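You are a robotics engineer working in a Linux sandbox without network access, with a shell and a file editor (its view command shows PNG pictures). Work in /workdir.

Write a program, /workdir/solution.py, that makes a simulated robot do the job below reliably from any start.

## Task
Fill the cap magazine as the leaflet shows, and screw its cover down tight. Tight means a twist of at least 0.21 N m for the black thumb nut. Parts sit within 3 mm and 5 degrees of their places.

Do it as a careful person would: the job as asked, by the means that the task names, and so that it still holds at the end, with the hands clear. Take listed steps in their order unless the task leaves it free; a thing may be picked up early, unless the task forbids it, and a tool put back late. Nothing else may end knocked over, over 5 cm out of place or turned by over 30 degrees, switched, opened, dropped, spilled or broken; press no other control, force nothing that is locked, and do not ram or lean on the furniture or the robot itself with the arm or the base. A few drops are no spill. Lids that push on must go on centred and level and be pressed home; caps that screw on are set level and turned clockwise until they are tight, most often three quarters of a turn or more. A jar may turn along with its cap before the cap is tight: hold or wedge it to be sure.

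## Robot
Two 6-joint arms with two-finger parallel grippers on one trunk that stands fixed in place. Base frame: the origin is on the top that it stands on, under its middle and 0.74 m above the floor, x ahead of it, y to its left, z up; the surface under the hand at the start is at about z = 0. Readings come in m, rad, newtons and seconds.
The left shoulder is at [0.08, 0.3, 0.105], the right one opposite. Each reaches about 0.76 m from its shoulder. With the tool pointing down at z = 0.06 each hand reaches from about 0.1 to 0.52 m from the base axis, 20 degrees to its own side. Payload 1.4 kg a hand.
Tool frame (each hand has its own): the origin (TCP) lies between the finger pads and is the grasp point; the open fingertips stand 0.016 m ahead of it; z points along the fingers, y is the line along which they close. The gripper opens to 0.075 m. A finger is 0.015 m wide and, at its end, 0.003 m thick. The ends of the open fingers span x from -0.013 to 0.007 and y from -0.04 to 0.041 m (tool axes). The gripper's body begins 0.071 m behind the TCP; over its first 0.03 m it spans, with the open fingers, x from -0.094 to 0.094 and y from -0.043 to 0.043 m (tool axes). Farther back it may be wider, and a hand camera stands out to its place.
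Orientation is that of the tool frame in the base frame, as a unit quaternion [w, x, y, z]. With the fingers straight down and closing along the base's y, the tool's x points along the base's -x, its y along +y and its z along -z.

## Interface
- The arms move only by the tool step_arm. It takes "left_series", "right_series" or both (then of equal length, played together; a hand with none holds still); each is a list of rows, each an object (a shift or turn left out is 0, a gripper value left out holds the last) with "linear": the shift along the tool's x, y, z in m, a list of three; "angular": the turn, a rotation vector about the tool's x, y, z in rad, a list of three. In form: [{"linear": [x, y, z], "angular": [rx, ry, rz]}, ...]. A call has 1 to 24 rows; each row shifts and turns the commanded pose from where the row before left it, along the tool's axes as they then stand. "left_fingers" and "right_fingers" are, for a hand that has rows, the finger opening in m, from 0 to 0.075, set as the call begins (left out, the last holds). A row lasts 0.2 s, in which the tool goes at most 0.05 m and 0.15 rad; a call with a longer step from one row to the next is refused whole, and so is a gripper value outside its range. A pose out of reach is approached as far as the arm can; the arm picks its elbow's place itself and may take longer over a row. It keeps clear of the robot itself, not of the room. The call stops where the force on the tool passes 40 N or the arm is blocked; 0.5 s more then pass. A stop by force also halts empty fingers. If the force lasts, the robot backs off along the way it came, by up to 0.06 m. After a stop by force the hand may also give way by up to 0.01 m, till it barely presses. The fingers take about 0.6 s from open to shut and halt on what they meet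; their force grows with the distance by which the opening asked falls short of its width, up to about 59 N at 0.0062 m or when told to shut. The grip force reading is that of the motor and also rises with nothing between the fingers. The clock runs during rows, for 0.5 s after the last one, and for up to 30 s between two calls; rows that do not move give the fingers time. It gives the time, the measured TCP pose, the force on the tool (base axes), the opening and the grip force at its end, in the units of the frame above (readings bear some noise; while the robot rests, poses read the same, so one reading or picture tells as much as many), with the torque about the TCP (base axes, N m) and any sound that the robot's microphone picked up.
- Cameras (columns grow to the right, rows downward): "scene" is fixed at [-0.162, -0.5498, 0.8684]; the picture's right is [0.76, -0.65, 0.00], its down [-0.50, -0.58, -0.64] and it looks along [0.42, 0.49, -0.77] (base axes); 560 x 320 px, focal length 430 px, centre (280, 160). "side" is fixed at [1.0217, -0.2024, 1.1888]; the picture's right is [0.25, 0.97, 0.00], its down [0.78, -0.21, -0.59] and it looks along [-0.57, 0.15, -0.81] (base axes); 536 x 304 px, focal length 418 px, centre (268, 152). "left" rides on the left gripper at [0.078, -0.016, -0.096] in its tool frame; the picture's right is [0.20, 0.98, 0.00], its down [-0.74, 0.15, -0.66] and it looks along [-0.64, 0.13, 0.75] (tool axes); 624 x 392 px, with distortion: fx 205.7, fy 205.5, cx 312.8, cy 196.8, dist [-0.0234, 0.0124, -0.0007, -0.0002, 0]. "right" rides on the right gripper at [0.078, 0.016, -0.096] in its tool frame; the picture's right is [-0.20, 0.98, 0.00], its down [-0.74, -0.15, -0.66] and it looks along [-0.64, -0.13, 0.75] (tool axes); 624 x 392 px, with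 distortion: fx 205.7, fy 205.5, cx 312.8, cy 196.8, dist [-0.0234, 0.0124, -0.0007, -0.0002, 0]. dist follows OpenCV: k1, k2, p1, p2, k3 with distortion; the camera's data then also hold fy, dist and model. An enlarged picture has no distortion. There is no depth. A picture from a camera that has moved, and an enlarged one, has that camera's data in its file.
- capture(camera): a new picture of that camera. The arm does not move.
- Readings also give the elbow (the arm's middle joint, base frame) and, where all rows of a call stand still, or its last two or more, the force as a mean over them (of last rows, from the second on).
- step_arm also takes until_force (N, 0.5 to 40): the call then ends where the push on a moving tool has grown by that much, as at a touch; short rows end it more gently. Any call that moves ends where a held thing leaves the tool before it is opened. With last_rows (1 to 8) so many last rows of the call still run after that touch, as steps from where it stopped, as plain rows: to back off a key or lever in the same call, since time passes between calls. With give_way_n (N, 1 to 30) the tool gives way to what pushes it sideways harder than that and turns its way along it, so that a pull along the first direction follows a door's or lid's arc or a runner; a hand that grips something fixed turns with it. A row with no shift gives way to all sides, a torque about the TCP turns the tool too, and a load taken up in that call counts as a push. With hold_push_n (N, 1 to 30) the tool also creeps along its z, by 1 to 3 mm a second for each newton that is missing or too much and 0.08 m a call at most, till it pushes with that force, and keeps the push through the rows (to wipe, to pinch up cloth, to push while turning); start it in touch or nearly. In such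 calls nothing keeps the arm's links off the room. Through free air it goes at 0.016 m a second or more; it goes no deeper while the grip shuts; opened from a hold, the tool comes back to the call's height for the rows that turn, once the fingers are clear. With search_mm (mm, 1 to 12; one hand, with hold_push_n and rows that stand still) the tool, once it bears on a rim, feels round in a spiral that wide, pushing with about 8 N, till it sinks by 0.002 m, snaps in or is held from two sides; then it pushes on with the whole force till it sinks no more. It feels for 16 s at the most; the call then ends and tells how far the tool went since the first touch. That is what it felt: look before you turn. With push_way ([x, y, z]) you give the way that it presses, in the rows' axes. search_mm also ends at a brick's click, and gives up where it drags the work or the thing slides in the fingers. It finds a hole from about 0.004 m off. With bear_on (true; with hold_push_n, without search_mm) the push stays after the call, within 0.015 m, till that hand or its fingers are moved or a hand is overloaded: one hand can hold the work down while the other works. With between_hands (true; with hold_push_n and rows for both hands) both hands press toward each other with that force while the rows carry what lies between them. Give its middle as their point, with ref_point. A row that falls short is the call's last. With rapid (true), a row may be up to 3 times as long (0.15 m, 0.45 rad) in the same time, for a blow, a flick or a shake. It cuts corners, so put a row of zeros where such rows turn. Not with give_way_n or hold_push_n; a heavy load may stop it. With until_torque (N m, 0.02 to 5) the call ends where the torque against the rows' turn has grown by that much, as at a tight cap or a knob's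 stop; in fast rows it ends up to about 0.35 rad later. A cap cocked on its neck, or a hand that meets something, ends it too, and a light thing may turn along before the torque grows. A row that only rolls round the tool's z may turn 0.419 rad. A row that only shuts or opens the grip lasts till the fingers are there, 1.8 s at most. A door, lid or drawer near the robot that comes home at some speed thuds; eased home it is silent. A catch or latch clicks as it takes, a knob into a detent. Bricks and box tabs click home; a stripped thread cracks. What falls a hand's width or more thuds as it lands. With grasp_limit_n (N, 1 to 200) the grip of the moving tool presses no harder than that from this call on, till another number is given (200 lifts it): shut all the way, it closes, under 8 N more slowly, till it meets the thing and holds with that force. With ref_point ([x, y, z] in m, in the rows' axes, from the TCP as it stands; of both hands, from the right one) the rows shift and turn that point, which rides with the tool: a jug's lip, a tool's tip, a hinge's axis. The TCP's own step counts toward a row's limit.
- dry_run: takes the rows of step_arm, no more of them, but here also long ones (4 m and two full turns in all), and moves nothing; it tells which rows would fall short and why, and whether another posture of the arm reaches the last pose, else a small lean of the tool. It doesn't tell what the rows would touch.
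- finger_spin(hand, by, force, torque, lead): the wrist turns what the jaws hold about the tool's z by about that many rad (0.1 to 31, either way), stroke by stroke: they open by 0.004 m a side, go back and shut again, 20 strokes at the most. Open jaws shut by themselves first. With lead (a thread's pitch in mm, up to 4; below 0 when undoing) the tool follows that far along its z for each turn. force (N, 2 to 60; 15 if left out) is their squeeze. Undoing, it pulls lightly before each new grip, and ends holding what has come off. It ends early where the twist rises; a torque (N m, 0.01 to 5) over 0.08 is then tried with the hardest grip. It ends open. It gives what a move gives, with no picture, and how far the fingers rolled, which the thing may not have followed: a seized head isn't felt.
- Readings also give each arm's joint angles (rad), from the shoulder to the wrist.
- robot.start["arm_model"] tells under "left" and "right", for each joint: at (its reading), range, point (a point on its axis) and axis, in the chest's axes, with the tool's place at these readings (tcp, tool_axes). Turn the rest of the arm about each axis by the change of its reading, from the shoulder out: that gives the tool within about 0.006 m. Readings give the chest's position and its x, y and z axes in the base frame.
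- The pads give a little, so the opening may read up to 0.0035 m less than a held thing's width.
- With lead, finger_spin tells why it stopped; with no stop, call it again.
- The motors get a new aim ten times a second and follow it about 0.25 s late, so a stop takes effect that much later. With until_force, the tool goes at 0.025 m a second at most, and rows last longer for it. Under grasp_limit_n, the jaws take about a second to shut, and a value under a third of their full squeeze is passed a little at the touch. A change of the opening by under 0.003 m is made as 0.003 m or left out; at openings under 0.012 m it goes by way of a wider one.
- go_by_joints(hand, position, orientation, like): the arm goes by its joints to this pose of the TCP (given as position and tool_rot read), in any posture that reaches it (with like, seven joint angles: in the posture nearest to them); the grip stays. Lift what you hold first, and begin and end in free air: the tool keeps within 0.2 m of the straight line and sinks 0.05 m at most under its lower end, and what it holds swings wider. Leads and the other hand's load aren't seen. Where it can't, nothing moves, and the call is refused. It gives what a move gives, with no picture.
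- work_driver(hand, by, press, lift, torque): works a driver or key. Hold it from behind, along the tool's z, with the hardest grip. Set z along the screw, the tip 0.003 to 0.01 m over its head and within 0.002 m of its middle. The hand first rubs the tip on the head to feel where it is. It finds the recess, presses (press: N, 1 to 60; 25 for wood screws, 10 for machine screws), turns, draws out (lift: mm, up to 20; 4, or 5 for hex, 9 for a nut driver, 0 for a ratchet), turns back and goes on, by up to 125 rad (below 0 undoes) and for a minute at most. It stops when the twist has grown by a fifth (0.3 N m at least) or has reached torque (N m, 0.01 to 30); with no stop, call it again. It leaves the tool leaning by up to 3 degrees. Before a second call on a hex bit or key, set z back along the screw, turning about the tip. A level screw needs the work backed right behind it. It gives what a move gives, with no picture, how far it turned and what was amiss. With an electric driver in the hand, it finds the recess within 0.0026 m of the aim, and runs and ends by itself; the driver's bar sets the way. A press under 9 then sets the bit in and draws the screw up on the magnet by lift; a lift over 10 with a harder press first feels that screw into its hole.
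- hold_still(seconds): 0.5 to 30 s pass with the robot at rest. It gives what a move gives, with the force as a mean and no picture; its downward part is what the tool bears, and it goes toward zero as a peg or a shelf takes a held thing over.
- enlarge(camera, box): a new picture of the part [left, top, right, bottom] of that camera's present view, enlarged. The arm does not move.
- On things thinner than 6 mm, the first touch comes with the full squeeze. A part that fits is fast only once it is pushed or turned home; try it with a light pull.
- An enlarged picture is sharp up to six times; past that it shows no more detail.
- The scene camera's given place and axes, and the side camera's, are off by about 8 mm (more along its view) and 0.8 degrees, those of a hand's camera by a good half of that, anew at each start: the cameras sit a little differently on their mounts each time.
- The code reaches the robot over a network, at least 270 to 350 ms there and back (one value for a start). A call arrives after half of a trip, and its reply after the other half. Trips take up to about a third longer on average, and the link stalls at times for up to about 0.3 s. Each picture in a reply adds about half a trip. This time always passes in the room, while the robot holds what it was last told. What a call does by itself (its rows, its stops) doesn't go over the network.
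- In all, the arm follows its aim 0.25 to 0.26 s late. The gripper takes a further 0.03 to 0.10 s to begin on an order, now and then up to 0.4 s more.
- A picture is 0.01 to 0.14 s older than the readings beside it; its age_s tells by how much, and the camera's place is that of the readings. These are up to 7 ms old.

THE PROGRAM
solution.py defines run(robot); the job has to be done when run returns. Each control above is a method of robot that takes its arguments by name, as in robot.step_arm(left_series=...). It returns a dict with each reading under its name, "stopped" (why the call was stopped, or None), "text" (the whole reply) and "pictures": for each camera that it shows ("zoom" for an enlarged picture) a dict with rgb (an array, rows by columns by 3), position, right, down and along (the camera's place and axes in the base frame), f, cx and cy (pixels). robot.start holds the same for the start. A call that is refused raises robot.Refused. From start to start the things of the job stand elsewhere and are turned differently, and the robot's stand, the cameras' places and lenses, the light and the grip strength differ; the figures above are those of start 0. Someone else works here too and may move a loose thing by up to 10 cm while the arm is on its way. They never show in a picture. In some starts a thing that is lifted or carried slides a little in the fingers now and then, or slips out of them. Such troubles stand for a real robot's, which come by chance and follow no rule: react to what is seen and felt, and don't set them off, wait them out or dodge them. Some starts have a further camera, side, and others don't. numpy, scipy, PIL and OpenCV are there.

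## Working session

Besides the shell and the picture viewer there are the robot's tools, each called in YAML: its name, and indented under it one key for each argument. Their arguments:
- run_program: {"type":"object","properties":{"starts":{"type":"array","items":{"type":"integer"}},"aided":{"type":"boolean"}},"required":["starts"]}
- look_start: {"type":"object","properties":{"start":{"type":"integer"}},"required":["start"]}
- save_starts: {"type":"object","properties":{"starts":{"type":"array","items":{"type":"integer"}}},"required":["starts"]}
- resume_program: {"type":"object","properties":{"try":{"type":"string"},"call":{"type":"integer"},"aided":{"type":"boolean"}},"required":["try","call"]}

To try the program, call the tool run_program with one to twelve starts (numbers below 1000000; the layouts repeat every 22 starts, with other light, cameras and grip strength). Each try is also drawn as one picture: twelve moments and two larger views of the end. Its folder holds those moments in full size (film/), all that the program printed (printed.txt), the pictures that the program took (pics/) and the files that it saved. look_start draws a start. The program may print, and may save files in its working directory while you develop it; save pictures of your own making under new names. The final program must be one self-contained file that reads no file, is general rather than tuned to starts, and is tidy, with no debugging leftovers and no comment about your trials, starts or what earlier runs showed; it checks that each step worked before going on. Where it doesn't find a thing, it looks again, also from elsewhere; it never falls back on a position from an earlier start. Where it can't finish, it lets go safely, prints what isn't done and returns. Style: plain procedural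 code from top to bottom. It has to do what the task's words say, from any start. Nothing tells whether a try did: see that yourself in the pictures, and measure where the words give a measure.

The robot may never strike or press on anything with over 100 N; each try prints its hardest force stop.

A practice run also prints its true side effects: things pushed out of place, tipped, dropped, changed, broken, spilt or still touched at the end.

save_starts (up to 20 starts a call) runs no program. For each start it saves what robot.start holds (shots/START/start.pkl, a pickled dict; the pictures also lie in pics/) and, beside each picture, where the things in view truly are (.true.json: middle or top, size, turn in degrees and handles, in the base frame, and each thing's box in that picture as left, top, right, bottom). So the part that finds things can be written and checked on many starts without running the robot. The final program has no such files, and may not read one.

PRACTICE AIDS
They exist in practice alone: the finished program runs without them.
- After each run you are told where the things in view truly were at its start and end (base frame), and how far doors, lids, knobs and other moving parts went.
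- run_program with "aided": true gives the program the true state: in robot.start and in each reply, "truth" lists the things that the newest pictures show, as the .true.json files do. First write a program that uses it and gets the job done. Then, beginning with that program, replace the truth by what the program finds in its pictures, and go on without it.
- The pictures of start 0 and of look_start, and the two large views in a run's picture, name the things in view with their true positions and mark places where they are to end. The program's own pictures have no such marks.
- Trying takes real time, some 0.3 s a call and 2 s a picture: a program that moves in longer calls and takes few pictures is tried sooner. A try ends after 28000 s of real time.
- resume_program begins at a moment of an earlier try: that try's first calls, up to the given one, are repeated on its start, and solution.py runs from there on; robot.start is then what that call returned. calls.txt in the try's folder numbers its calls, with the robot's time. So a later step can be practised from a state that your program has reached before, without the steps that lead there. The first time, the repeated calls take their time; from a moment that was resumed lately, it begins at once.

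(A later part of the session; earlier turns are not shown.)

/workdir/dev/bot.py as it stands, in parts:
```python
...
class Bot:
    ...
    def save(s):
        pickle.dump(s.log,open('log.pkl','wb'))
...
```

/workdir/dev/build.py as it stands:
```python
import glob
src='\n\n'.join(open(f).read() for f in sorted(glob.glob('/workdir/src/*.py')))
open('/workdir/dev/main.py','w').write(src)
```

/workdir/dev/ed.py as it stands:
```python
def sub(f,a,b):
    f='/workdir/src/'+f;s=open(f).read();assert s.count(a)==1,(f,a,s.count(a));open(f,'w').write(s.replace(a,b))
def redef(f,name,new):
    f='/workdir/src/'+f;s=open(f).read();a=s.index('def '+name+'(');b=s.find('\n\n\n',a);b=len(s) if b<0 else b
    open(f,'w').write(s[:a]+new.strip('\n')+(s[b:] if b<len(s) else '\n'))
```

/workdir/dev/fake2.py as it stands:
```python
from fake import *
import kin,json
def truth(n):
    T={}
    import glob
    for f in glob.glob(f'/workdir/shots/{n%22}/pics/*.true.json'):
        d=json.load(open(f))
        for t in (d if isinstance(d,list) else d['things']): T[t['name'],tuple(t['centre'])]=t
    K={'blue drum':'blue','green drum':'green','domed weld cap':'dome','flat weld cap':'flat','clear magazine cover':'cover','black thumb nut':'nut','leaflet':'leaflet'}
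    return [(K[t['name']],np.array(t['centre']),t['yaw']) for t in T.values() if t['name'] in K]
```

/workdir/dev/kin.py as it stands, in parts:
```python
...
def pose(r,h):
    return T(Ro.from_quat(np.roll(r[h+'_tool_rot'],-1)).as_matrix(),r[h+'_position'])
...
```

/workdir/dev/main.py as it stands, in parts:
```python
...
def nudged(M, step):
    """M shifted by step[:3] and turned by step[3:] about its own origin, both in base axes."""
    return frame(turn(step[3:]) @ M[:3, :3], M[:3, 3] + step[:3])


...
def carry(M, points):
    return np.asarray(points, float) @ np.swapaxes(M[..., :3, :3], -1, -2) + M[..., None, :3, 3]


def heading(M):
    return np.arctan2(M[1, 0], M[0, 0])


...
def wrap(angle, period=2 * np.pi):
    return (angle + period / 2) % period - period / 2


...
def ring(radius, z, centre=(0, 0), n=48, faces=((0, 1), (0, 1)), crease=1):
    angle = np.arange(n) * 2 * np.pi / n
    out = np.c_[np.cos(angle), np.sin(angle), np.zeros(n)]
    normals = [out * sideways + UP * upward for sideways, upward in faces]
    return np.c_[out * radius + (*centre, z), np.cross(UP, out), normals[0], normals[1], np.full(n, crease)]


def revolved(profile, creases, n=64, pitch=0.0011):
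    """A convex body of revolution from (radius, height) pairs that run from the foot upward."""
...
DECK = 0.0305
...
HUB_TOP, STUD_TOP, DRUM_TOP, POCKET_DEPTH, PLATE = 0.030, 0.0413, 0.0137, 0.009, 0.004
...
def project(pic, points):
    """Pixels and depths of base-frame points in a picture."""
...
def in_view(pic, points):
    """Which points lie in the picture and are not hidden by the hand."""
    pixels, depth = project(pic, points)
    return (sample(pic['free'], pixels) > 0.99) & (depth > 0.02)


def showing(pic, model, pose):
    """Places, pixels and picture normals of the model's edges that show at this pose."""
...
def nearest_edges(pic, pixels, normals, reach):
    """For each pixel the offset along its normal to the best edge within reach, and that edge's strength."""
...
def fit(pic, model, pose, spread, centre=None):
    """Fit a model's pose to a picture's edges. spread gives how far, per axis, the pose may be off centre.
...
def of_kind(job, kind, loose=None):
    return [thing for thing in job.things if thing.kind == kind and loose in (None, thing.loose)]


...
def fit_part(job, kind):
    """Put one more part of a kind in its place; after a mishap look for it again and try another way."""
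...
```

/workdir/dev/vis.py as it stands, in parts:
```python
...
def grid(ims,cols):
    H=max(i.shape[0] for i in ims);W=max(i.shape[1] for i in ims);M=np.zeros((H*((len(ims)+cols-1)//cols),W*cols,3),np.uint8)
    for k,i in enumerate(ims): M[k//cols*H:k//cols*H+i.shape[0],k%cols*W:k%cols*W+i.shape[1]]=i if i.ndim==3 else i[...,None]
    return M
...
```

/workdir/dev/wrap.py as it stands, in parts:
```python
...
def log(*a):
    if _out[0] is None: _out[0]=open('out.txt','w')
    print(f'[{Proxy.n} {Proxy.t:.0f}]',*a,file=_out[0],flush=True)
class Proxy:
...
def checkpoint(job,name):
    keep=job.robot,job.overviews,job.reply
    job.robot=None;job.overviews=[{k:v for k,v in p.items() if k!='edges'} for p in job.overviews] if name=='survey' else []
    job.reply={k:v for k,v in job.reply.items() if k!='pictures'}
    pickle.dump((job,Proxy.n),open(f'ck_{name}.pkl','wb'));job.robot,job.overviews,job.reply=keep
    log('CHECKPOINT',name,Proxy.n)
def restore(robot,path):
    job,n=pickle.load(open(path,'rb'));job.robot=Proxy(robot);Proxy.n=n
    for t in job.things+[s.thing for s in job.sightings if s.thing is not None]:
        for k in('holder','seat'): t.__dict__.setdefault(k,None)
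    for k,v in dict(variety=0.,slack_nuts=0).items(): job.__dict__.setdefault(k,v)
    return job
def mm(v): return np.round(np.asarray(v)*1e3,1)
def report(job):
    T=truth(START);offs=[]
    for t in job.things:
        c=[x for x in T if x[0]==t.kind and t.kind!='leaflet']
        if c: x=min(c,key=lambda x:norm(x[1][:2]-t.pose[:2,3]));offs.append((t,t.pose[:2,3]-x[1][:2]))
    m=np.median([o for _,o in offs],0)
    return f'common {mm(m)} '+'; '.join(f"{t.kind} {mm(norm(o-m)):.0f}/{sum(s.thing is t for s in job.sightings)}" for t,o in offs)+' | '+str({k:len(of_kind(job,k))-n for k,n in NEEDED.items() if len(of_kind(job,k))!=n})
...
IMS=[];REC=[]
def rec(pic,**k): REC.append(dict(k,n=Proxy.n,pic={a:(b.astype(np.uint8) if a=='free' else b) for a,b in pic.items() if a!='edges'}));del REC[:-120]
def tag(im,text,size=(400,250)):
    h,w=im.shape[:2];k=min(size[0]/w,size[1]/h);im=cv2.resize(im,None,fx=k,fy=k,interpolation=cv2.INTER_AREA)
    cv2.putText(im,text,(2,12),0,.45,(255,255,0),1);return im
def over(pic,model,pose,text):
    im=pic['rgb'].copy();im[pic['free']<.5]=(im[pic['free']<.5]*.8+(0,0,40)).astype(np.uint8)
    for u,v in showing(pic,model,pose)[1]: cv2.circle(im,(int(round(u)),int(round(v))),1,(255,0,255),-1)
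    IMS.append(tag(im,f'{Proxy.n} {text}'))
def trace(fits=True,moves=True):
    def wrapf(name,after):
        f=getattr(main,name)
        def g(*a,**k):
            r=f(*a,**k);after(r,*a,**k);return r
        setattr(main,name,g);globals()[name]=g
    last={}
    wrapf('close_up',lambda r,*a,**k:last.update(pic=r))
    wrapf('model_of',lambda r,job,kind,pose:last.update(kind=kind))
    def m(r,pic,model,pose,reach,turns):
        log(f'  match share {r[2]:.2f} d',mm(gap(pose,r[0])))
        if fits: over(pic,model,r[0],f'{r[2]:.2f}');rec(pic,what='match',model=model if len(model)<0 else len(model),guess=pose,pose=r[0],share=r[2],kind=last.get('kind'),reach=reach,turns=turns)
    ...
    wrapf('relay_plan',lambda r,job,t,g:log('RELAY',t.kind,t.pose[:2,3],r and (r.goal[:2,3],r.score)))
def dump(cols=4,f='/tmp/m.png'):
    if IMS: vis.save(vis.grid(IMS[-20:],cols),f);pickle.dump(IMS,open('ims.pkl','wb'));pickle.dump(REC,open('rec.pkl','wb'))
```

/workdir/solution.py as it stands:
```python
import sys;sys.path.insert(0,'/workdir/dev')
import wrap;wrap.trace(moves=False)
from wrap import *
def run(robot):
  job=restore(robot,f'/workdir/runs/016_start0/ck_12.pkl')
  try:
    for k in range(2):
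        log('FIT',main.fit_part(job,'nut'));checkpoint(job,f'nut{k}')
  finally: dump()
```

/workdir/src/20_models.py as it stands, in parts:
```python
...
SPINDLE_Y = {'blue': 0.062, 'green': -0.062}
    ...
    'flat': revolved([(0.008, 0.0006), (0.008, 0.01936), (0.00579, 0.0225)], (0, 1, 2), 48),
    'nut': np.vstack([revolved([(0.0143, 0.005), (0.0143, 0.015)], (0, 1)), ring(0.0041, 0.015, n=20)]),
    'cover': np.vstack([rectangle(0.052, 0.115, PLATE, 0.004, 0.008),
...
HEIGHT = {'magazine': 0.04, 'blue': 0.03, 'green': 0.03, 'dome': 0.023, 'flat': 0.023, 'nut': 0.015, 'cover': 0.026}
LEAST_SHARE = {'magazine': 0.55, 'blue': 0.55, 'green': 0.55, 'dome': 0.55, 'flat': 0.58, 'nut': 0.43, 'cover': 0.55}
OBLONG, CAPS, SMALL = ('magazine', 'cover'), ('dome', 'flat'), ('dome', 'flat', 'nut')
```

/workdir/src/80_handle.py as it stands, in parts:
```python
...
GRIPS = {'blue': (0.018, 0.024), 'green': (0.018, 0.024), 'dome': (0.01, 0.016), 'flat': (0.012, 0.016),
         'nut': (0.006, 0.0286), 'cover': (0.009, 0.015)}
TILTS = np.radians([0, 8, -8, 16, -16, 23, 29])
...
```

View /tmp/m.png

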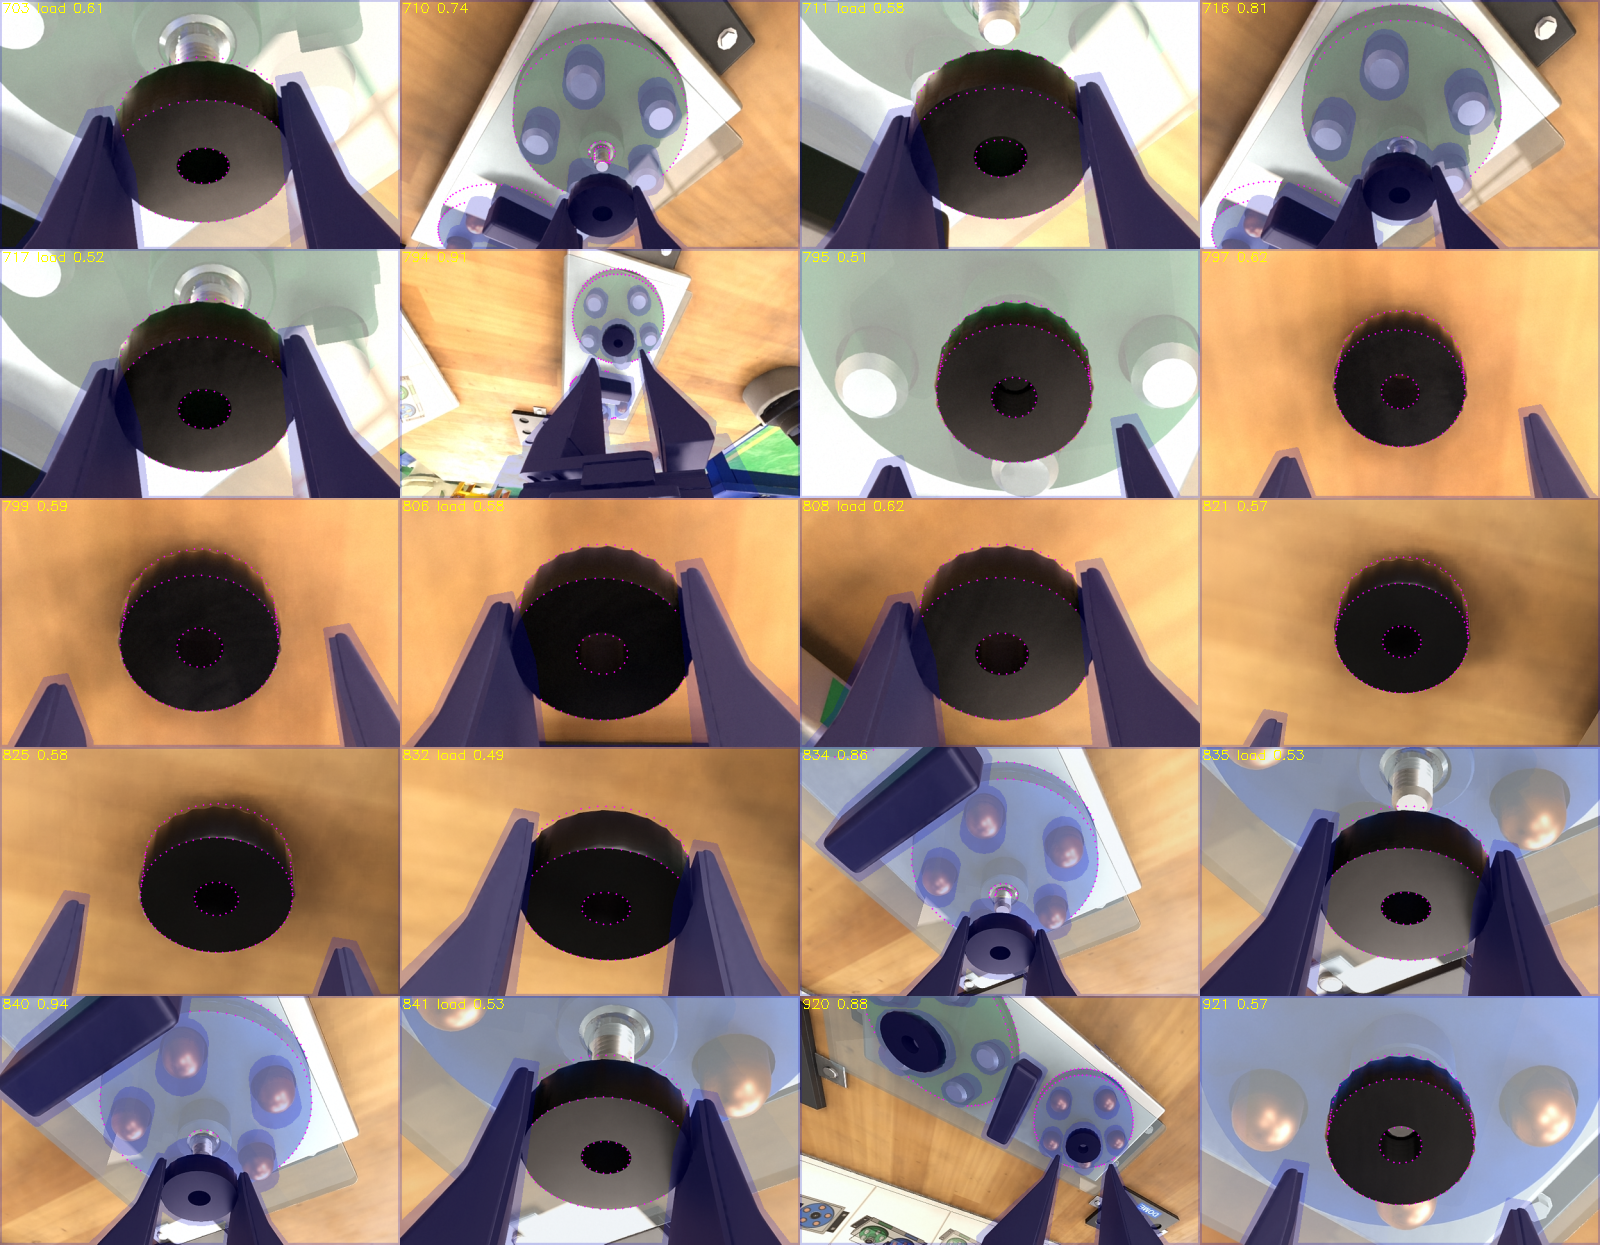

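```bash
cd /workdir && cat > /tmp/a.py <<'E'
import sys;sys.path.insert(0,'/workdir/dev')
from wrap import *
R=pickle.load(open('runs/021_start0/rec.pkl','rb'))
ims=[]
for r in R:
    if r['kind']=='nut' and r['n'] in(841,921,825,711):
        im=(255*(r['pic']['rgb']/255.)**.5).astype(np.uint8);print(r['n'],im.shape,r['pic']['f']);ims.append(tag(im,str(r['n']),(700,500)))
vis.save(vis.grid(ims,2),'/tmp/m.png')
E
OMP_NUM_THREADS=1 python3 /tmp/a.py
```

```text
711 (388, 624, 3) 1244.3
825 (388, 624, 3) 1244.3
841 (388, 624, 3) 1245.9
921 (388, 624, 3) 1244.3
```

View /tmp/m.png

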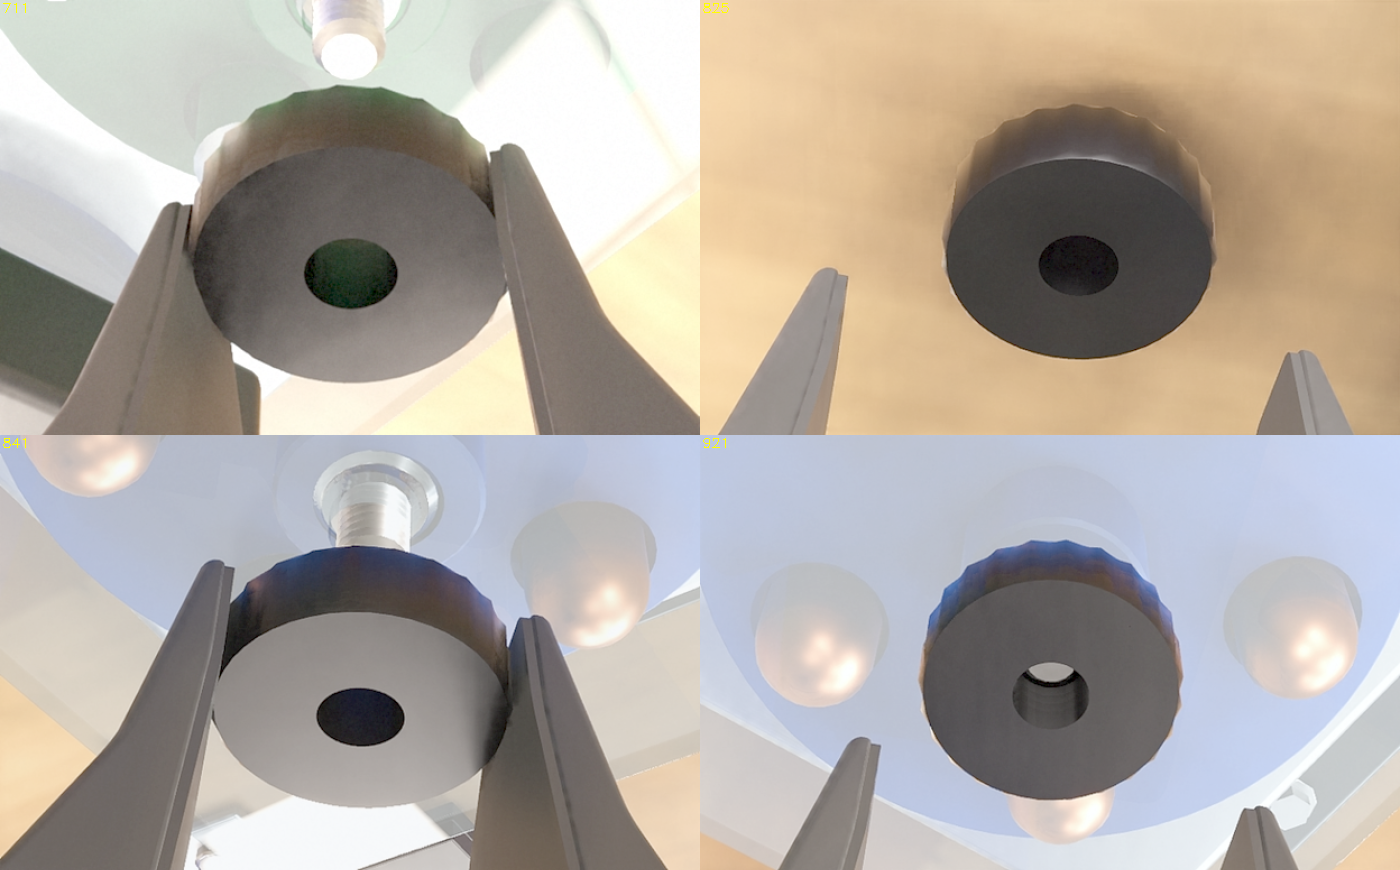

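```bash
cd /workdir && cat > /tmp/a.py <<'E'
import sys;sys.path.insert(0,'/workdir/dev')
from wrap import *
from scipy.optimize import least_squares
R=[r for r in pickle.load(open('runs/021_start0/rec.pkl','rb')) if r['kind']=='nut']
for r in R: r['pic']['free']=r['pic']['free'].astype(np.float32)
def parts(p):
    rt,rb,rr,zt,zb=p*1e-3
    body=revolved([(rr,zb),(rr,zt),(rt,.015)],(0,2))
    return np.vstack([body,ring(rb,.015,n=32)])
p=np.array([14.45,4.15,14.7,14.2,5.8]);poses=[r['pose'] for r in R]
for it in range(4):
    M=parts(p);data=[]
    for r,P in zip(R,poses):
        pic=r['pic'];eye=carry(inv(P),[pic['pose'][:3,3]])[0]
        f,s=(np.sum(M[:,k:k+3]*(eye-M[:,:3]),1)>0 for k in(6,9));idx=np.where((f!=s)|(f&(M[:,12]>0)))[0];idx=idx[in_view(pic,carry(P,M[idx,:3]))]
        _,px,nr=showing(pic,M,P);o,st=nearest_edges(pic,px,nr,[7,5,4,4][it]);ok=st>.05
        data.append((idx[ok],(px+o[:,None]*nr)[ok],nr[ok]))
    n0=len(M)
    def pts(p2):
        A=M[:,:3].copy();rad=np.hypot(A[:,0],A[:,1]);z=A[:,2]*1e3
        bore=rad<.006;zz=np.interp(z,[p[4],p[3],15],[p2[4],p2[3],15]);rr=np.where(bore,p2[1],np.interp(z,[p[3],15],[p2[2],p2[0]]))
        return np.c_[A[:,:2]/rad[:,None]*rr[:,None],zz]*1e-3
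    def res(x):
        A=pts(x[:5]);out=[(x[:5]-[14.45,4.15,14.7,14.2,5.8])*.3]
        for k,(r,P,(idx,t,nr)) in enumerate(zip(R,poses,data)):
            Q=nudged(P,np.r_[x[5+5*k:8+5*k]*1e-3,x[8+5*k:10+5*k]*1e-2,0]);e=np.sum((project(r['pic'],carry(Q,A[idx]))[0]-t)*nr,1)
            out.append(np.sign(e)*np.sqrt(np.log1p(e*e)))
            if r['what']=='match':
                z0=0 if Q[2,3]<.03 else DECK+HUB_TOP+PLATE
                out.append([(Q[2,3]-z0)/.0007,Q[0,2]/.01,Q[1,2]/.01])
        return np.concatenate(out)
    x=least_squares(res,np.r_[p,np.zeros(5*len(R))],max_nfev=12).x
    poses=[nudged(P,np.r_[x[5+5*k:8+5*k]*1e-3,x[8+5*k:10+5*k]*1e-2,0]) for k,P in enumerate(poses)];p=x[:5];print(p)
M=parts(p)
for r,P in zip(R,poses):
    print(r['n'],r['what'],mm(P[:3,3]),P[:3,2],'old',mm(r['pose'][:3,3]),r['pose'][:3,2],round(r['share'],2),round(fit(r['pic'],M,P,[.002]*3+[.02]*3)[2],2))
E
OMP_NUM_THREADS=1 timeout 500 python3 /tmp/a.py
```

```text
[14.527  4.375 14.752 14.057  6.264]
[14.527  4.375 14.699 14.251  6.193]
[14.527  4.375 14.651 14.556  6.125]
[14.528  4.375 14.629 14.638  6.096]
683 match [ 253.  -378.3    0.5] [ 0.004 -0.007  1.   ] old [ 251.7 -377.2    2.9] [ 0.009 -0.01   1.   ] 0.63 0.84
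688 match [ 253.4 -378.2    0.5] [ 0.006 -0.003  1.   ] old [ 252.1 -377.5    2.2] [ 0.005 -0.004  1.   ] 0.57 0.83
695 load [ 0.1 -0.1 22.3] [-0.152 -0.009 -0.988] old [ 0.9  0.2 21.1] [-0.148 -0.01  -0.989] 0.53 0.97
699 load [ 0.5 -0.1 22.4] [-0.169 -0.001 -0.986] old [ 1.2  0.1 21.3] [-0.163  0.    -0.987] 0.56 0.95
703 load [ 0.5 -0.1 22.3] [-0.168 -0.001 -0.986] old [ 1.2  0.1 21.2] [-0.162 -0.    -0.987] 0.61 0.97
711 load [ 1.3 -0.2 22.4] [-0.088  0.006 -0.996] old [ 1.5 -0.1 21.9] [-0.105 -0.002 -0.994] 0.58 0.94
717 load [ 1.4 -0.2 22.3] [-0.09   0.004 -0.996] old [ 1.7 -0.  21.6] [-0.077  0.002 -0.997] 0.52 0.97
795 match [310.8 -56.8  65.2] [-0.003  0.012  1.   ] old [310.9 -57.2  66.4] [-0.002 -0.003  1.   ] 0.51 0.79
797 match [ 304.9 -263.7   -0.5] [-0.005 -0.001  1.   ] old [ 304.  -263.7    1.2] [-0.011 -0.001  1.   ] 0.62 0.79
799 match [ 304.7 -264.    -0.5] [0.002 0.002 1.   ] old [ 303.7 -264.     1.1] [-0.002  0.001  1.   ] 0.59 0.78
806 load [-1.2 -0.1 21.2] [-0.009 -0.005 -1.   ] old [-1.   0.1 20.5] [ 0.007 -0.006 -1.   ] 0.58 0.87
808 load [-1.3 -0.1 21.2] [-0.005 -0.002 -1.   ] old [-1.1  0.1 20.6] [ 0.013 -0.004 -1.   ] 0.62 0.9
821 match [198.9 -89.2  -0.5] [-0.003 -0.004  1.   ] old [198.5 -87.6   1.6] [-0.002 -0.005  1.   ] 0.57 0.8
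825 match [200.3 -88.4  -0.7] [-0.001 -0.002  1.   ] old [199.9 -86.9   1.1] [ 0.001 -0.002  1.   ] 0.58 0.82
832 load [-1.2  0.1 21. ] [-0.142  0.002 -0.99 ] old [-0.2 -0.1 19.7] [-0.138  0.002 -0.99 ] 0.49 0.97
835 load [-1.2  0.1 21. ] [-0.141  0.002 -0.99 ] old [-0.  -0.1 19.6] [-0.139  0.002 -0.99 ] 0.53 0.97
841 load [-1.2  0.1 21. ] [-0.141  0.002 -0.99 ] old [-0.  -0.1 19.6] [-0.139  0.002 -0.99 ] 0.53 1.0
921 match [307.9  68.1  64.9] [0.007 0.005 1.   ] old [307.   67.6  66.8] [ 0.007 -0.002  1.   ] 0.57 0.81
```

```bash
cd /workdir && ls runs/021_start0/pics | head; ls runs/021_start0/pics | wc -l; du -sh runs; df -h /workdir | tail -1; free -m; sed -n '1,3p;683,690p' runs/021_start0/calls.txt | cut -c1-200
```

```text
741_zoom.json
741_zoom.png
744_zoom.json
744_zoom.png
749_zoom.json
749_zoom.png
756_zoom.json
756_zoom.png
759_zoom.json
759_zoom.png
54
1.6G	runs
/dev/vda        252G  3.1G   79G   4% /
               total        used        free      shared  buff/cache   available
Mem:            3984         354        3507          13         346        3630
Swap:              0           0           0
1 2.9 s step_arm
2 5.3 s step_arm
3 5.7 s enlarge
683 820.3 s enlarge
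684 821.9 s step_arm
685 822.9 s step_arm
686 823.8 s step_arm
687 824.9 s step_arm
688 825.3 s enlarge
689 827.0 s step_arm
690 828.0 s step_arm
```

```bash
cd /workdir && python3 - <<'E'
import sys;sys.path.insert(0,'dev')
from ed import *
sub('20_models.py',"np.vstack([revolved([(0.0143, 0.005), (0.0143, 0.015)], (0, 1)), ring(0.0041, 0.015, n=20)])","np.vstack([revolved([(0.01463, 0.0061), (0.01453, 0.015)], (0, 1)), ring(0.00438, 0.015, n=24)])")
sub('20_models.py',"'nut': 0.43","'nut': 0.52")
sub('80_handle.py',"'nut': (0.006, 0.0286)","'nut': (0.005, 0.029)")
s=open('dev/wrap.py').read()
a=s.index('def rec(');b=s.index('def tag(')
s=s[:a]+'''def rec(pic,**k):
    os.makedirs('rec',exist_ok=True);p={a:b for a,b in pic.items() if a!='edges'}
    p['rgb']=cv2.imencode('.png',p['rgb'])[1];p['free']=cv2.imencode('.png',p['free'].astype(np.uint8))[1]
    pickle.dump(dict(k,n=Proxy.n,pic=p),open(f'rec/{Proxy.n:05d}.pkl','wb'))
def load_rec(f):
    r=pickle.load(open(f,'rb'));p=r['pic'];p['rgb']=cv2.imdecode(p['rgb'],-1);p['free']=cv2.imdecode(p['free'],-1).astype(np.float32);return r
'''+s[b:]
s=s.replace("    IMS.append(tag(im,f'{Proxy.n} {text}'))","    os.makedirs('ov',exist_ok=True);cv2.imwrite(f'ov/{Proxy.n:05d}.jpg',tag(im,f'{Proxy.n} {text}')[...,::-1])")
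s=s.replace("""        log(f'  match share""","""        if not QUIET[0]: log(f'  match {last.get("kind")} share""")
s=s.replace("def trace(","QUIET=[False]\ndef trace(")
s=s[:s.index('def dump(')]
s+='''    def sv(job):
        QUIET[0]=True;_survey(job);QUIET[0]=False;log('SURVEY',report(job),'mag',[(t.pose[:2,3],round(heading(t.pose),3)) for t in of_kind(job,'magazine')],'edges',job.edges);checkpoint(job,'survey')
    _survey=main.survey;main.survey=sv
    def fp(r,job,kind):
        n=sum(not t.loose for t in job.things if t.kind not in('magazine','leaflet'));log('FIT',kind,r,n);checkpoint(job,str(n) if r else 'fail')
        if r and kind in('dome','flat'): log('  spin',[round(np.degrees(wrap(t.spin-heading(of_kind(job,'magazine')[0].pose)-np.pi,2*np.pi/5)),1) for t in job.things if t.kind in SPINDLE_Y])
    wrapf('fit_part',fp)
def guarded(f,*a):
    import traceback
    try: f(*a)
    except Exception: log('CRASH',traceback.format_exc());print('CRASH')
def rest(robot,path):
    job=restore(robot,'/workdir/runs/'+path)
    order=['blue','green']+['dome']*5+['flat']*5+['cover']+['nut']*2
    for k in order[sum(not t.loose for t in job.things if t.kind not in('magazine','leaflet')):]:
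        if not main.fit_part(job,k): break
'''
open('dev/wrap.py','w').write(s)
open('dev/show.py','w').write('''import sys,glob,cv2;sys.path.insert(0,'/workdir/dev');import vis
run=glob.glob(f'/workdir/runs/{sys.argv[1]}*')[0];want=set()
for a in sys.argv[2:]:
    lo,_,hi=a.partition('-');want|=set(range(int(lo),int(hi or lo)+1))
fs=[f for f in sorted(glob.glob(run+'/ov/*.jpg')) if int(f[-9:-4]) in want][-20:]
vis.save(vis.grid([cv2.imread(f)[...,::-1] for f in fs],4),'/tmp/m.png')
''')
open('dev/full.py','w').write('''import sys;sys.path.insert(0,'/workdir/dev')
import wrap;wrap.trace(moves=False)
from wrap import *
def run(robot):
  guarded(main.run,Proxy(robot))
''')
E
python3 dev/build.py; cp dev/full.py solution.py
```

```text
(no output)
```

run_program:
  starts: [1,2,3,4,5,6]

```text
start 1: the program ran to its end; ended at 771 s after 590 calls; force stops 0; side effects: none; picture: runs/022_start1/film.png
truly, at the start (base frame, m): blue drum middle [0.181, 0.193, 0.015], turned -162.0 degrees; domed weld cap middle [0.225, 0.299, 0.011], turned 21.0 degrees; domed weld cap middle [0.586, 0.302, 0.011], turned -163.0 degrees; domed weld cap middle [0.152, 0.088, 0.011], turned -30.0 degrees; domed weld cap middle [0.511, 0.207, 0.011], turned -179.0 degrees; domed weld cap middle [0.506, 0.338, 0.011], turned 121.0 degrees; green drum middle [0.218, -0.239, 0.015], turned -87.0 degrees; flat weld cap middle [0.297, -0.279, 0.011], turned 109.0 degrees; flat weld cap middle [0.149, -0.026, 0.011], turned -82.0 degrees; flat weld cap middle [0.382, -0.434, 0.011], turned -132.0 degrees; flat weld cap middle [0.447, -0.35, 0.011], turned 72.0 degrees; flat weld cap middle [0.1, 0.006, 0.011], turned -159.0 degrees; clear magazine cover middle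 [0.464, 0.017, 0.013], turned -82.0 degrees; black thumb nut middle [0.227, -0.371, 0.008], turned -93.0 degrees; black thumb nut middle [0.311, -0.374, 0.008], turned 63.0 degrees; leaflet middle [0.654, 0.0, 0.133], turned -92.0 degrees
truly, at the end (base frame, m): blue drum middle [0.3, 0.062, 0.045], turned -162.0 degrees; domed weld cap middle [0.225, 0.299, 0.011], turned 21.0 degrees; domed weld cap middle [0.586, 0.302, 0.011], turned -163.0 degrees; domed weld cap middle [0.152, 0.088, 0.011], turned -30.0 degrees; domed weld cap middle [0.511, 0.207, 0.011], turned -179.0 degrees; domed weld cap middle [0.506, 0.338, 0.011], turned 121.0 degrees; green drum middle [0.3, -0.062, 0.045], turned -90.0 degrees; flat weld cap middle [0.297, -0.279, 0.011], turned 109.0 degrees; flat weld cap middle [0.149, -0.026, 0.011], turned -82.0 degrees; flat weld cap middle [0.382, -0.434, 0.011], turned -132.0 degrees; flat weld cap middle [0.447, -0.35, 0.011], turned 72.0 degrees; flat weld cap middle [0.1, 0.006, 0.011], turned -159.0 degrees; clear magazine cover middle [0.464, 0.017, 0.013], turned -82.0 degrees; black thumb nut middle [0.227, -0.371, 0.008], turned -93.0 degrees; black thumb nut middle [0.311, -0.374, 0.008], turned 63.0 degrees
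Not done: ['green', 'dome', 'dome', 'dome', 'dome', 'dome', 'flat', 'flat', 'flat', 'flat', 'flat', 'cover', 'nut', 'nut'] 0

start 2: the program ran to its end; ended at 1155 s after 826 calls; force stops 0; side effects: none; picture: runs/022_start2/film.png
truly, at the start (base frame, m): blue drum middle [0.249, -0.007, 0.015], turned 0.0 degrees; domed weld cap middle [0.268, -0.101, 0.011], turned 118.0 degrees; domed weld cap middle [0.198, -0.151, 0.011], turned -78.0 degrees; domed weld cap middle [0.446, -0.167, 0.011], turned 108.0 degrees; domed weld cap middle [0.507, -0.025, 0.011], turned -12.0 degrees; domed weld cap middle [0.515, 0.07, 0.011], turned -75.0 degrees; green drum middle [0.287, -0.524, 0.015], turned -34.0 degrees; flat weld cap middle [0.162, -0.686, 0.011], turned 129.0 degrees; flat weld cap middle [0.131, -0.351, 0.011], turned 7.0 degrees; flat weld cap middle [0.093, -0.599, 0.011], turned 60.0 degrees; flat weld cap middle [0.156, -0.249, 0.011], turned 97.0 degrees; flat weld cap middle [0.494, -0.512, 0.011], turned -42.0 degrees; clear magazine cover middle [0.452, -0.312, 0.013], turned -90.0 degrees; black thumb nut middle [0.471, -0.678, 0.008], turned -100.0 degrees; black thumb nut middle [0.066, -0.472, 0.008], turned -134.0 degrees
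truly, at the end (base frame, m): blue drum middle [0.3, -0.238, 0.045], turned -17.0 degrees; domed weld cap middle [0.29, -0.27, 0.046], turned 73.0 degrees; domed weld cap middle [0.288, -0.206, 0.046], turned -112.0 degrees; domed weld cap middle [0.327, -0.218, 0.046], turned 105.0 degrees; domed weld cap middle [0.266, -0.239, 0.046], turned -31.0 degrees; domed weld cap middle [0.328, -0.258, 0.046], turned -121.0 degrees; green drum middle [0.3, -0.362, 0.045], turned -18.0 degrees; flat weld cap middle [0.327, -0.342, 0.046], turned -160.0 degrees; flat weld cap middle [0.267, -0.361, 0.046], turned -39.0 degrees; flat weld cap middle [0.29, -0.33, 0.046], turned 144.0 degrees; flat weld cap middle [0.289, -0.395, 0.046], turned 110.0 degrees; flat weld cap middle [0.328, -0.383, 0.046], turned -30.0 degrees; clear magazine cover middle [0.301, -0.3, 0.074], turned -90.0 degrees; black thumb nut middle [0.3, -0.238, 0.072], turned 34.0 degrees; black thumb nut middle [0.3, -0.362, 0.072], turned 10.0 degrees
Not done: [] 0

start 3: the program ran to its end; ended at 873 s after 799 calls; force stops 0; side effects: none; picture: runs/022_start3/film.png
truly, at the start (base frame, m): blue drum middle [0.238, -0.026, 0.015], turned -143.0 degrees; domed weld cap middle [0.559, 0.03, 0.011], turned -52.0 degrees; domed weld cap middle [0.494, -0.028, 0.011], turned -66.0 degrees; domed weld cap middle [0.495, -0.145, 0.011], turned 8.0 degrees; domed weld cap middle [0.434, 0.076, 0.011], turned -165.0 degrees; domed weld cap middle [0.11, -0.149, 0.011], turned -157.0 degrees; green drum middle [0.13, -0.44, 0.015], turned 29.0 degrees; flat weld cap middle [0.095, -0.679, 0.011], turned 47.0 degrees; flat weld cap middle [0.326, -0.603, 0.011], turned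 111.0 degrees; flat weld cap middle [0.144, -0.631, 0.011], turned -28.0 degrees; flat weld cap middle [0.429, -0.676, 0.011], turned -86.0 degrees; flat weld cap middle [0.257, -0.601, 0.011], turned -117.0 degrees; clear magazine cover middle [0.428, -0.321, 0.013], turned -91.0 degrees; black thumb nut middle [0.283, -0.487, 0.008], turned -14.0 degrees; black thumb nut middle [0.261, -0.725, 0.008], turned -27.0 degrees; leaflet middle [0.641, -0.249, 0.133], turned -96.0 degrees
truly, at the end (base frame, m): blue drum middle [0.3, -0.238, 0.045], turned -165.0 degrees; domed weld cap middle [0.291, -0.206, 0.046], turned -90.0 degrees; domed weld cap middle [0.329, -0.22, 0.046], turned -85.0 degrees; domed weld cap middle [0.326, -0.259, 0.046], turned -11.0 degrees; domed weld cap middle [0.266, -0.236, 0.046], turned 165.0 degrees; domed weld cap middle [0.287, -0.27, 0.046], turned -148.0 degrees; green drum middle [0.3, -0.362, 0.045], turned 126.0 degrees; flat weld cap middle [0.267, -0.362, 0.046], turned 115.0 degrees; flat weld cap middle [0.289, -0.33, 0.046], turned 106.0 degrees; flat weld cap middle [0.289, -0.394, 0.046], turned 25.0 degrees; flat weld cap middle [0.328, -0.382, 0.046], turned -58.0 degrees; flat weld cap middle [0.327, -0.341, 0.046], turned -69.0 degrees; clear magazine cover middle [0.3, -0.3, 0.074], turned -89.0 degrees; black thumb nut middle [0.283, -0.487, 0.008], turned -14.0 degrees; black thumb nut middle [0.261, -0.725, 0.008], turned -27.0 degrees
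Not done: ['nut', 'nut'] 0

start 4: the program ran to its end; ended at 1045 s after 864 calls; force stops 0; side effects: none; picture: runs/022_start4/film.png
truly, at the start (base frame, m): blue drum middle [0.185, 0.019, 0.015], turned -98.0 degrees; domed weld cap middle [0.491, 0.047, 0.011], turned 148.0 degrees; domed weld cap middle [0.171, -0.265, 0.011], turned 150.0 degrees; domed weld cap middle [0.137, -0.178, 0.011], turned -24.0 degrees; domed weld cap middle [0.527, 0.126, 0.011], turned 111.0 degrees; domed weld cap middle [0.193, 0.111, 0.011], turned -1.0 degrees; green drum middle [0.154, -0.436, 0.015], turned -107.0 degrees; flat weld cap middle [0.325, -0.463, 0.011], turned -39.0 degrees; flat weld cap middle [0.124, -0.218, 0.011], turned 90.0 degrees; flat weld cap middle [0.502, -0.516, 0.011], turned 96.0 degrees; flat weld cap middle [0.58, -0.446, 0.011], turned 63.0 degrees; flat weld cap middle [0.493, -0.371, 0.011], turned -85.0 degrees; clear magazine cover middle [0.449, -0.19, 0.013], turned -93.0 degrees; black thumb nut middle [0.267, -0.434, 0.008], turned 23.0 degrees; black thumb nut middle [0.169, -0.598, 0.008], turned -2.0 degrees
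truly, at the end (base frame, m): blue drum middle [0.3, -0.138, 0.045], turned -161.0 degrees; domed weld cap middle [0.29, -0.106, 0.046], turned 114.0 degrees; domed weld cap middle [0.328, -0.158, 0.046], turned 179.0 degrees; domed weld cap middle [0.29, -0.17, 0.046], turned 10.0 degrees; domed weld cap middle [0.267, -0.138, 0.046], turned 83.0 degrees; domed weld cap middle [0.328, -0.118, 0.046], turned -37.0 degrees; green drum middle [0.3, -0.262, 0.045], turned -18.0 degrees; flat weld cap middle [0.29, -0.23, 0.046], turned 5.0 degrees; flat weld cap middle [0.267, -0.262, 0.046], turned 100.0 degrees; flat weld cap middle [0.328, -0.282, 0.046], turned 130.0 degrees; flat weld cap middle [0.328, -0.242, 0.046], turned 73.0 degrees; flat weld cap middle [0.29, -0.294, 0.046], turned -46.0 degrees; clear magazine cover middle [0.299, -0.2, 0.074], turned -90.0 degrees; black thumb nut middle [0.267, -0.434, 0.008], turned 23.0 degrees; black thumb nut middle [0.169, -0.598, 0.008], turned -2.0 degrees
Not done: ['nut', 'nut'] 0

start 5: the program ran to its end; ended at 911 s after 778 calls; force stops 0; side effects: none; picture: runs/022_start5/film.png
truly, at the start (base frame, m): blue drum middle [0.155, 0.172, 0.015], turned 111.0 degrees; domed weld cap middle [0.32, 0.255, 0.011], turned 124.0 degrees; domed weld cap middle [0.488, 0.44, 0.011], turned -106.0 degrees; domed weld cap middle [0.226, 0.31, 0.011], turned 158.0 degrees; domed weld cap middle [0.385, 0.47, 0.011], turned 137.0 degrees; domed weld cap middle [0.295, 0.446, 0.011], turned 85.0 degrees; green drum middle [0.123, -0.083, 0.015], turned -69.0 degrees; flat weld cap middle [0.145, 0.011, 0.011], turned 178.0 degrees; flat weld cap middle [0.192, -0.28, 0.011], turned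 -115.0 degrees; flat weld cap middle [0.515, -0.094, 0.011], turned -114.0 degrees; flat weld cap middle [0.297, -0.145, 0.011], turned -153.0 degrees; flat weld cap middle [0.496, -0.213, 0.011], turned 85.0 degrees; clear magazine cover middle [0.429, 0.09, 0.013], turned -88.0 degrees; black thumb nut middle [0.252, -0.24, 0.008], turned -53.0 degrees; black thumb nut middle [0.278, -0.084, 0.008], turned 97.0 degrees; leaflet middle [0.641, 0.127, 0.133], turned -91.0 degrees
truly, at the end (base frame, m): blue drum middle [0.3, 0.162, 0.045], turned 126.0 degrees; domed weld cap middle [0.266, 0.162, 0.046], turned 168.0 degrees; domed weld cap middle [0.328, 0.143, 0.046], turned -154.0 degrees; domed weld cap middle [0.327, 0.182, 0.046], turned 128.0 degrees; domed weld cap middle [0.29, 0.195, 0.046], turned 45.0 degrees; domed weld cap middle [0.29, 0.13, 0.046], turned -6.0 degrees; green drum middle [0.3, 0.038, 0.045], turned -18.0 degrees; flat weld cap middle [0.328, 0.019, 0.046], turned -155.0 degrees; flat weld cap middle [0.266, 0.039, 0.046], turned -41.0 degrees; flat weld cap middle [0.328, 0.059, 0.046], turned -80.0 degrees; flat weld cap middle [0.289, 0.071, 0.046], turned -107.0 degrees; flat weld cap middle [0.29, 0.006, 0.046], turned 128.0 degrees; clear magazine cover middle [0.301, 0.1, 0.074], turned -90.0 degrees; black thumb nut middle [0.252, -0.24, 0.008], turned -53.0 degrees; black thumb nut middle [0.278, -0.084, 0.008], turned 97.0 degrees; gate bolt middle [0.537, -0.548, 0.36], slid to 0.0 (shut 0.0, open 0.05)
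truly, parts that move: gate bolt slides from 0 (shut) to 50 (open) mm: 0 at the start, 0 to 0 on the way, 0 at the end
Not done: ['nut', 'nut'] 0

start 6: the program ran to its end; ended at 874 s after 749 calls; force stops 0; side effects: none; picture: runs/022_start6/film.png
truly, at the start (base frame, m): blue drum middle [0.308, 0.357, 0.015], turned -25.0 degrees; domed weld cap middle [0.34, 0.468, 0.011], turned -113.0 degrees; domed weld cap middle [0.511, 0.251, 0.011], turned 100.0 degrees; domed weld cap middle [0.398, 0.516, 0.011], turned 177.0 degrees; domed weld cap middle [0.169, 0.346, 0.011], turned -21.0 degrees; domed weld cap middle [0.436, 0.247, 0.011], turned -145.0 degrees; green drum middle [0.198, -0.153, 0.015], turned 15.0 degrees; flat weld cap middle [0.494, -0.052, 0.011], turned 34.0 degrees; flat weld cap middle [0.205, 0.101, 0.011], turned 140.0 degrees; flat weld cap middle [0.299, -0.109, 0.011], turned 160.0 degrees; flat weld cap middle [0.492, -0.251, 0.011], turned -103.0 degrees; flat weld cap middle [0.118, 0.06, 0.011], turned 112.0 degrees; clear magazine cover middle [0.446, 0.102, 0.013], turned -90.0 degrees; black thumb nut middle [0.258, -0.318, 0.008], turned 89.0 degrees; black thumb nut middle [0.308, -0.249, 0.008], turned -114.0 degrees; leaflet middle [0.627, -0.007, 0.133], turned -93.0 degrees
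truly, at the end (base frame, m): blue drum middle [0.3, 0.162, 0.045], turned -90.0 degrees; domed weld cap middle [0.289, 0.194, 0.046], turned 150.0 degrees; domed weld cap middle [0.327, 0.142, 0.046], turned 75.0 degrees; domed weld cap middle [0.327, 0.181, 0.046], turned 132.0 degrees; domed weld cap middle [0.266, 0.162, 0.046], turned -95.0 degrees; domed weld cap middle [0.289, 0.129, 0.046], turned 153.0 degrees; green drum middle [0.3, 0.038, 0.045], turned 54.0 degrees; flat weld cap middle [0.29, 0.006, 0.046], turned 63.0 degrees; flat weld cap middle [0.329, 0.058, 0.046], turned -169.0 degrees; flat weld cap middle [0.29, 0.071, 0.046], turned 179.0 degrees; flat weld cap middle [0.267, 0.038, 0.046], turned -65.0 degrees; flat weld cap middle [0.328, 0.018, 0.046], turned 149.0 degrees; clear magazine cover middle [0.301, 0.101, 0.074], turned -90.0 degrees; black thumb nut middle [0.258, -0.318, 0.008], turned 89.0 degrees; black thumb nut middle [0.308, -0.249, 0.008], turned -114.0 degrees
Not done: ['nut', 'nut'] 0
```

```bash
cd /workdir; for s in 1 3 4 5 6; do echo == $s; grep -E "SURVEY|STOP|SOUND|CRASH|False|FAILED|press|RELAY|FIND|None" runs/022_start$s/out.txt | cut -c1-220 | head -12; grep -B7 -m1 "SEATED.*False" runs/022_start$s/out.txt | cut -c1-150; done
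```

```text
== 1
[414 447] SURVEY common [2.1 0.1] green 1/8; blue 2/8; cover 6/8; dome 6/7; dome 1/4; flat 1/4; dome 6/4; dome 6/3; dome 3/6; flat 1/4; flat 1/4; flat 2/4; flat 2/2 | {'nut': -2} mag [(array([0.301, 0.001]), np.float64(0
[452 511] pick green False open 39.9 right 0.62 8 [ 0.219 -0.24 ]
[455 514] FIND AGAIN green [ 0.218 -0.241  0.071] lacking False [array([ 0.174, -0.187])]
[483 564]   press (8,) {'search_mm': 4} F [-3.4, -4.2, 2.6]
[489 587]   press (14,) {'search_mm': 4} F [-2.3, -1.6, 0.7]
[494 609]   press (22,) {'search_mm': 4} F [-1.9, -1.3, 2.9]
[495 610] push_home False [  1.2   3.3  32.    8.  -38.7  -3.3] F [-1.6, -1.1, 10.6]
[520 639] SEATED green False
[589 765] FIND AGAIN green [ 0.298 -0.066  0.1  ] lacking True []
[589 765] FIT green False 1
[499 614]   load green ok=True share 0.76 p [ 7.2  0.  32.4] up [-0.355 -0.    -0.935] open 23.2
[502 618]   match magazine share 0.60 d [-6.  -0.3 -0.8  4.5 -2.9  3.4]
[503 618]   load green ok=True share 0.79 p [ 7.5 -0.1 32.4] up [-0.362  0.002 -0.932] open 23.2
[507 623] line_up [ 1.2 -0.1 45.4 -2.4  2.4 -1.2]
[514 633] push_home True [-0.  -0.3  0.8 -6.7  8.4 -0.3] F [1.0, -0.5, 6.3]
[519 639]   match magazine share 0.81 d [-6.3  0.1 -0.   8.8 -2.6 24. ]
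[520 639]   match green share 0.80 d [  7.5  -0.1   2.1 -15.9  -9.6  50.7]
[520 639] SEATED green False
== 3
[377 353] SURVEY common [-19.5  -8. ] blue 8/8; green 4/4; cover 2/4; dome 13/5; dome 14/8; dome 14/6; dome 7/4; dome 12/4; flat 7/3; flat 8/4; flat 7/2; flat 7/7; flat 10/5 | {'nut': -2} mag [(array([ 0.282, -0.307]), n
[567 602] STOP step_arm stopped in row 6 (right hand): it sank and bears again, or is held from two sides; the commanded pose is now the measured one
[567 602]   press (8,) {'search_mm': 4} F [0.4, 0.3, 0.0]
[639 687] pick flat False open 32.4 right 0.87 8 [ 0.3   -0.612]
[646 690] FIND AGAIN flat [ 0.298 -0.61   0.062] lacking False [array([ 0.231, -0.609]), array([ 0.117, -0.635]), array([ 0.067, -0.682]), array([ 0.23, -0.56])]
[798 868] FIT nut False 13
== 4
[425 430] SURVEY common [0.8 2.6] blue 4/8; cover 6/7; green 2/4; dome 4/5; dome 5/7; dome 3/6; dome 3/4; dome 3/4; flat 2/5; flat 117/1; flat 2/6; flat 2/3; flat 2/9; flat 3/6 | {'flat': 1, 'nut': -2} mag [(array([ 0.3 
[614 684] STOP step_arm stopped in row 6 (right hand): it sank and bears again, or is held from two sides; the commanded pose is now the measured one
[614 684]   press (8,) {'search_mm': 4} F [-0.4, 0.3, -0.9]
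[652 728] pick flat False open 32.0 right 0.14 29 [ 0.317 -0.343]
[652 728] FIND AGAIN flat [ 0.318 -0.35   0.063] lacking False [array([ 0.125, -0.217]), array([ 0.496, -0.367]), array([ 0.327, -0.462]), array([ 0.506, -0.513]), array([ 0.584, -0.442])]
[682 781]   press (8,) {'search_mm': 4} F [-4.3, 0.0, 2.7]
[726 835] pick flat False open 0.0 right 0.68 8 [ 0.124 -0.217]
[731 837] FIND AGAIN flat [ 0.121 -0.218  0.096] lacking False [array([ 0.496, -0.368]), array([ 0.327, -0.462]), array([ 0.124, -0.217])]
[841 984]   press (8,) {'search_mm': 4} F [-1.3, -1.1, 2.3]
[847 1007]   press (14,) {'search_mm': 4} F [-4.0, 0.1, 0.2]
[854 1031]   press (22,) {'search_mm': 4} F [-0.1, 0.1, -3.4]
[863 1040] FIT nut False 13
== 5
[373 386] SURVEY common [-8.   0.5] cover 1/6; blue 0/8; green 1/8; dome 3/4; flat 1/10; flat 0/4; dome 5/2; dome 1/2; dome 7/3; dome 5/4; flat 1/8; flat 2/11; flat 2/12 | {'nut': -2} mag [(array([0.292, 0.1  ]), np.floa
[777 905] FIT nut False 13
== 6
[361 374] SURVEY common [-9.6  7.6] blue 7/6; cover 6/7; green 6/8; dome 3/5; dome 4/6; flat 6/4; flat 4/4; flat 3/6; dome 8/2; dome 9/4; flat 5/4; dome 6/4; flat 6/10 | {'nut': -2} mag [(array([0.289, 0.106]), np.float6
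[748 868] FIT nut False 13
```

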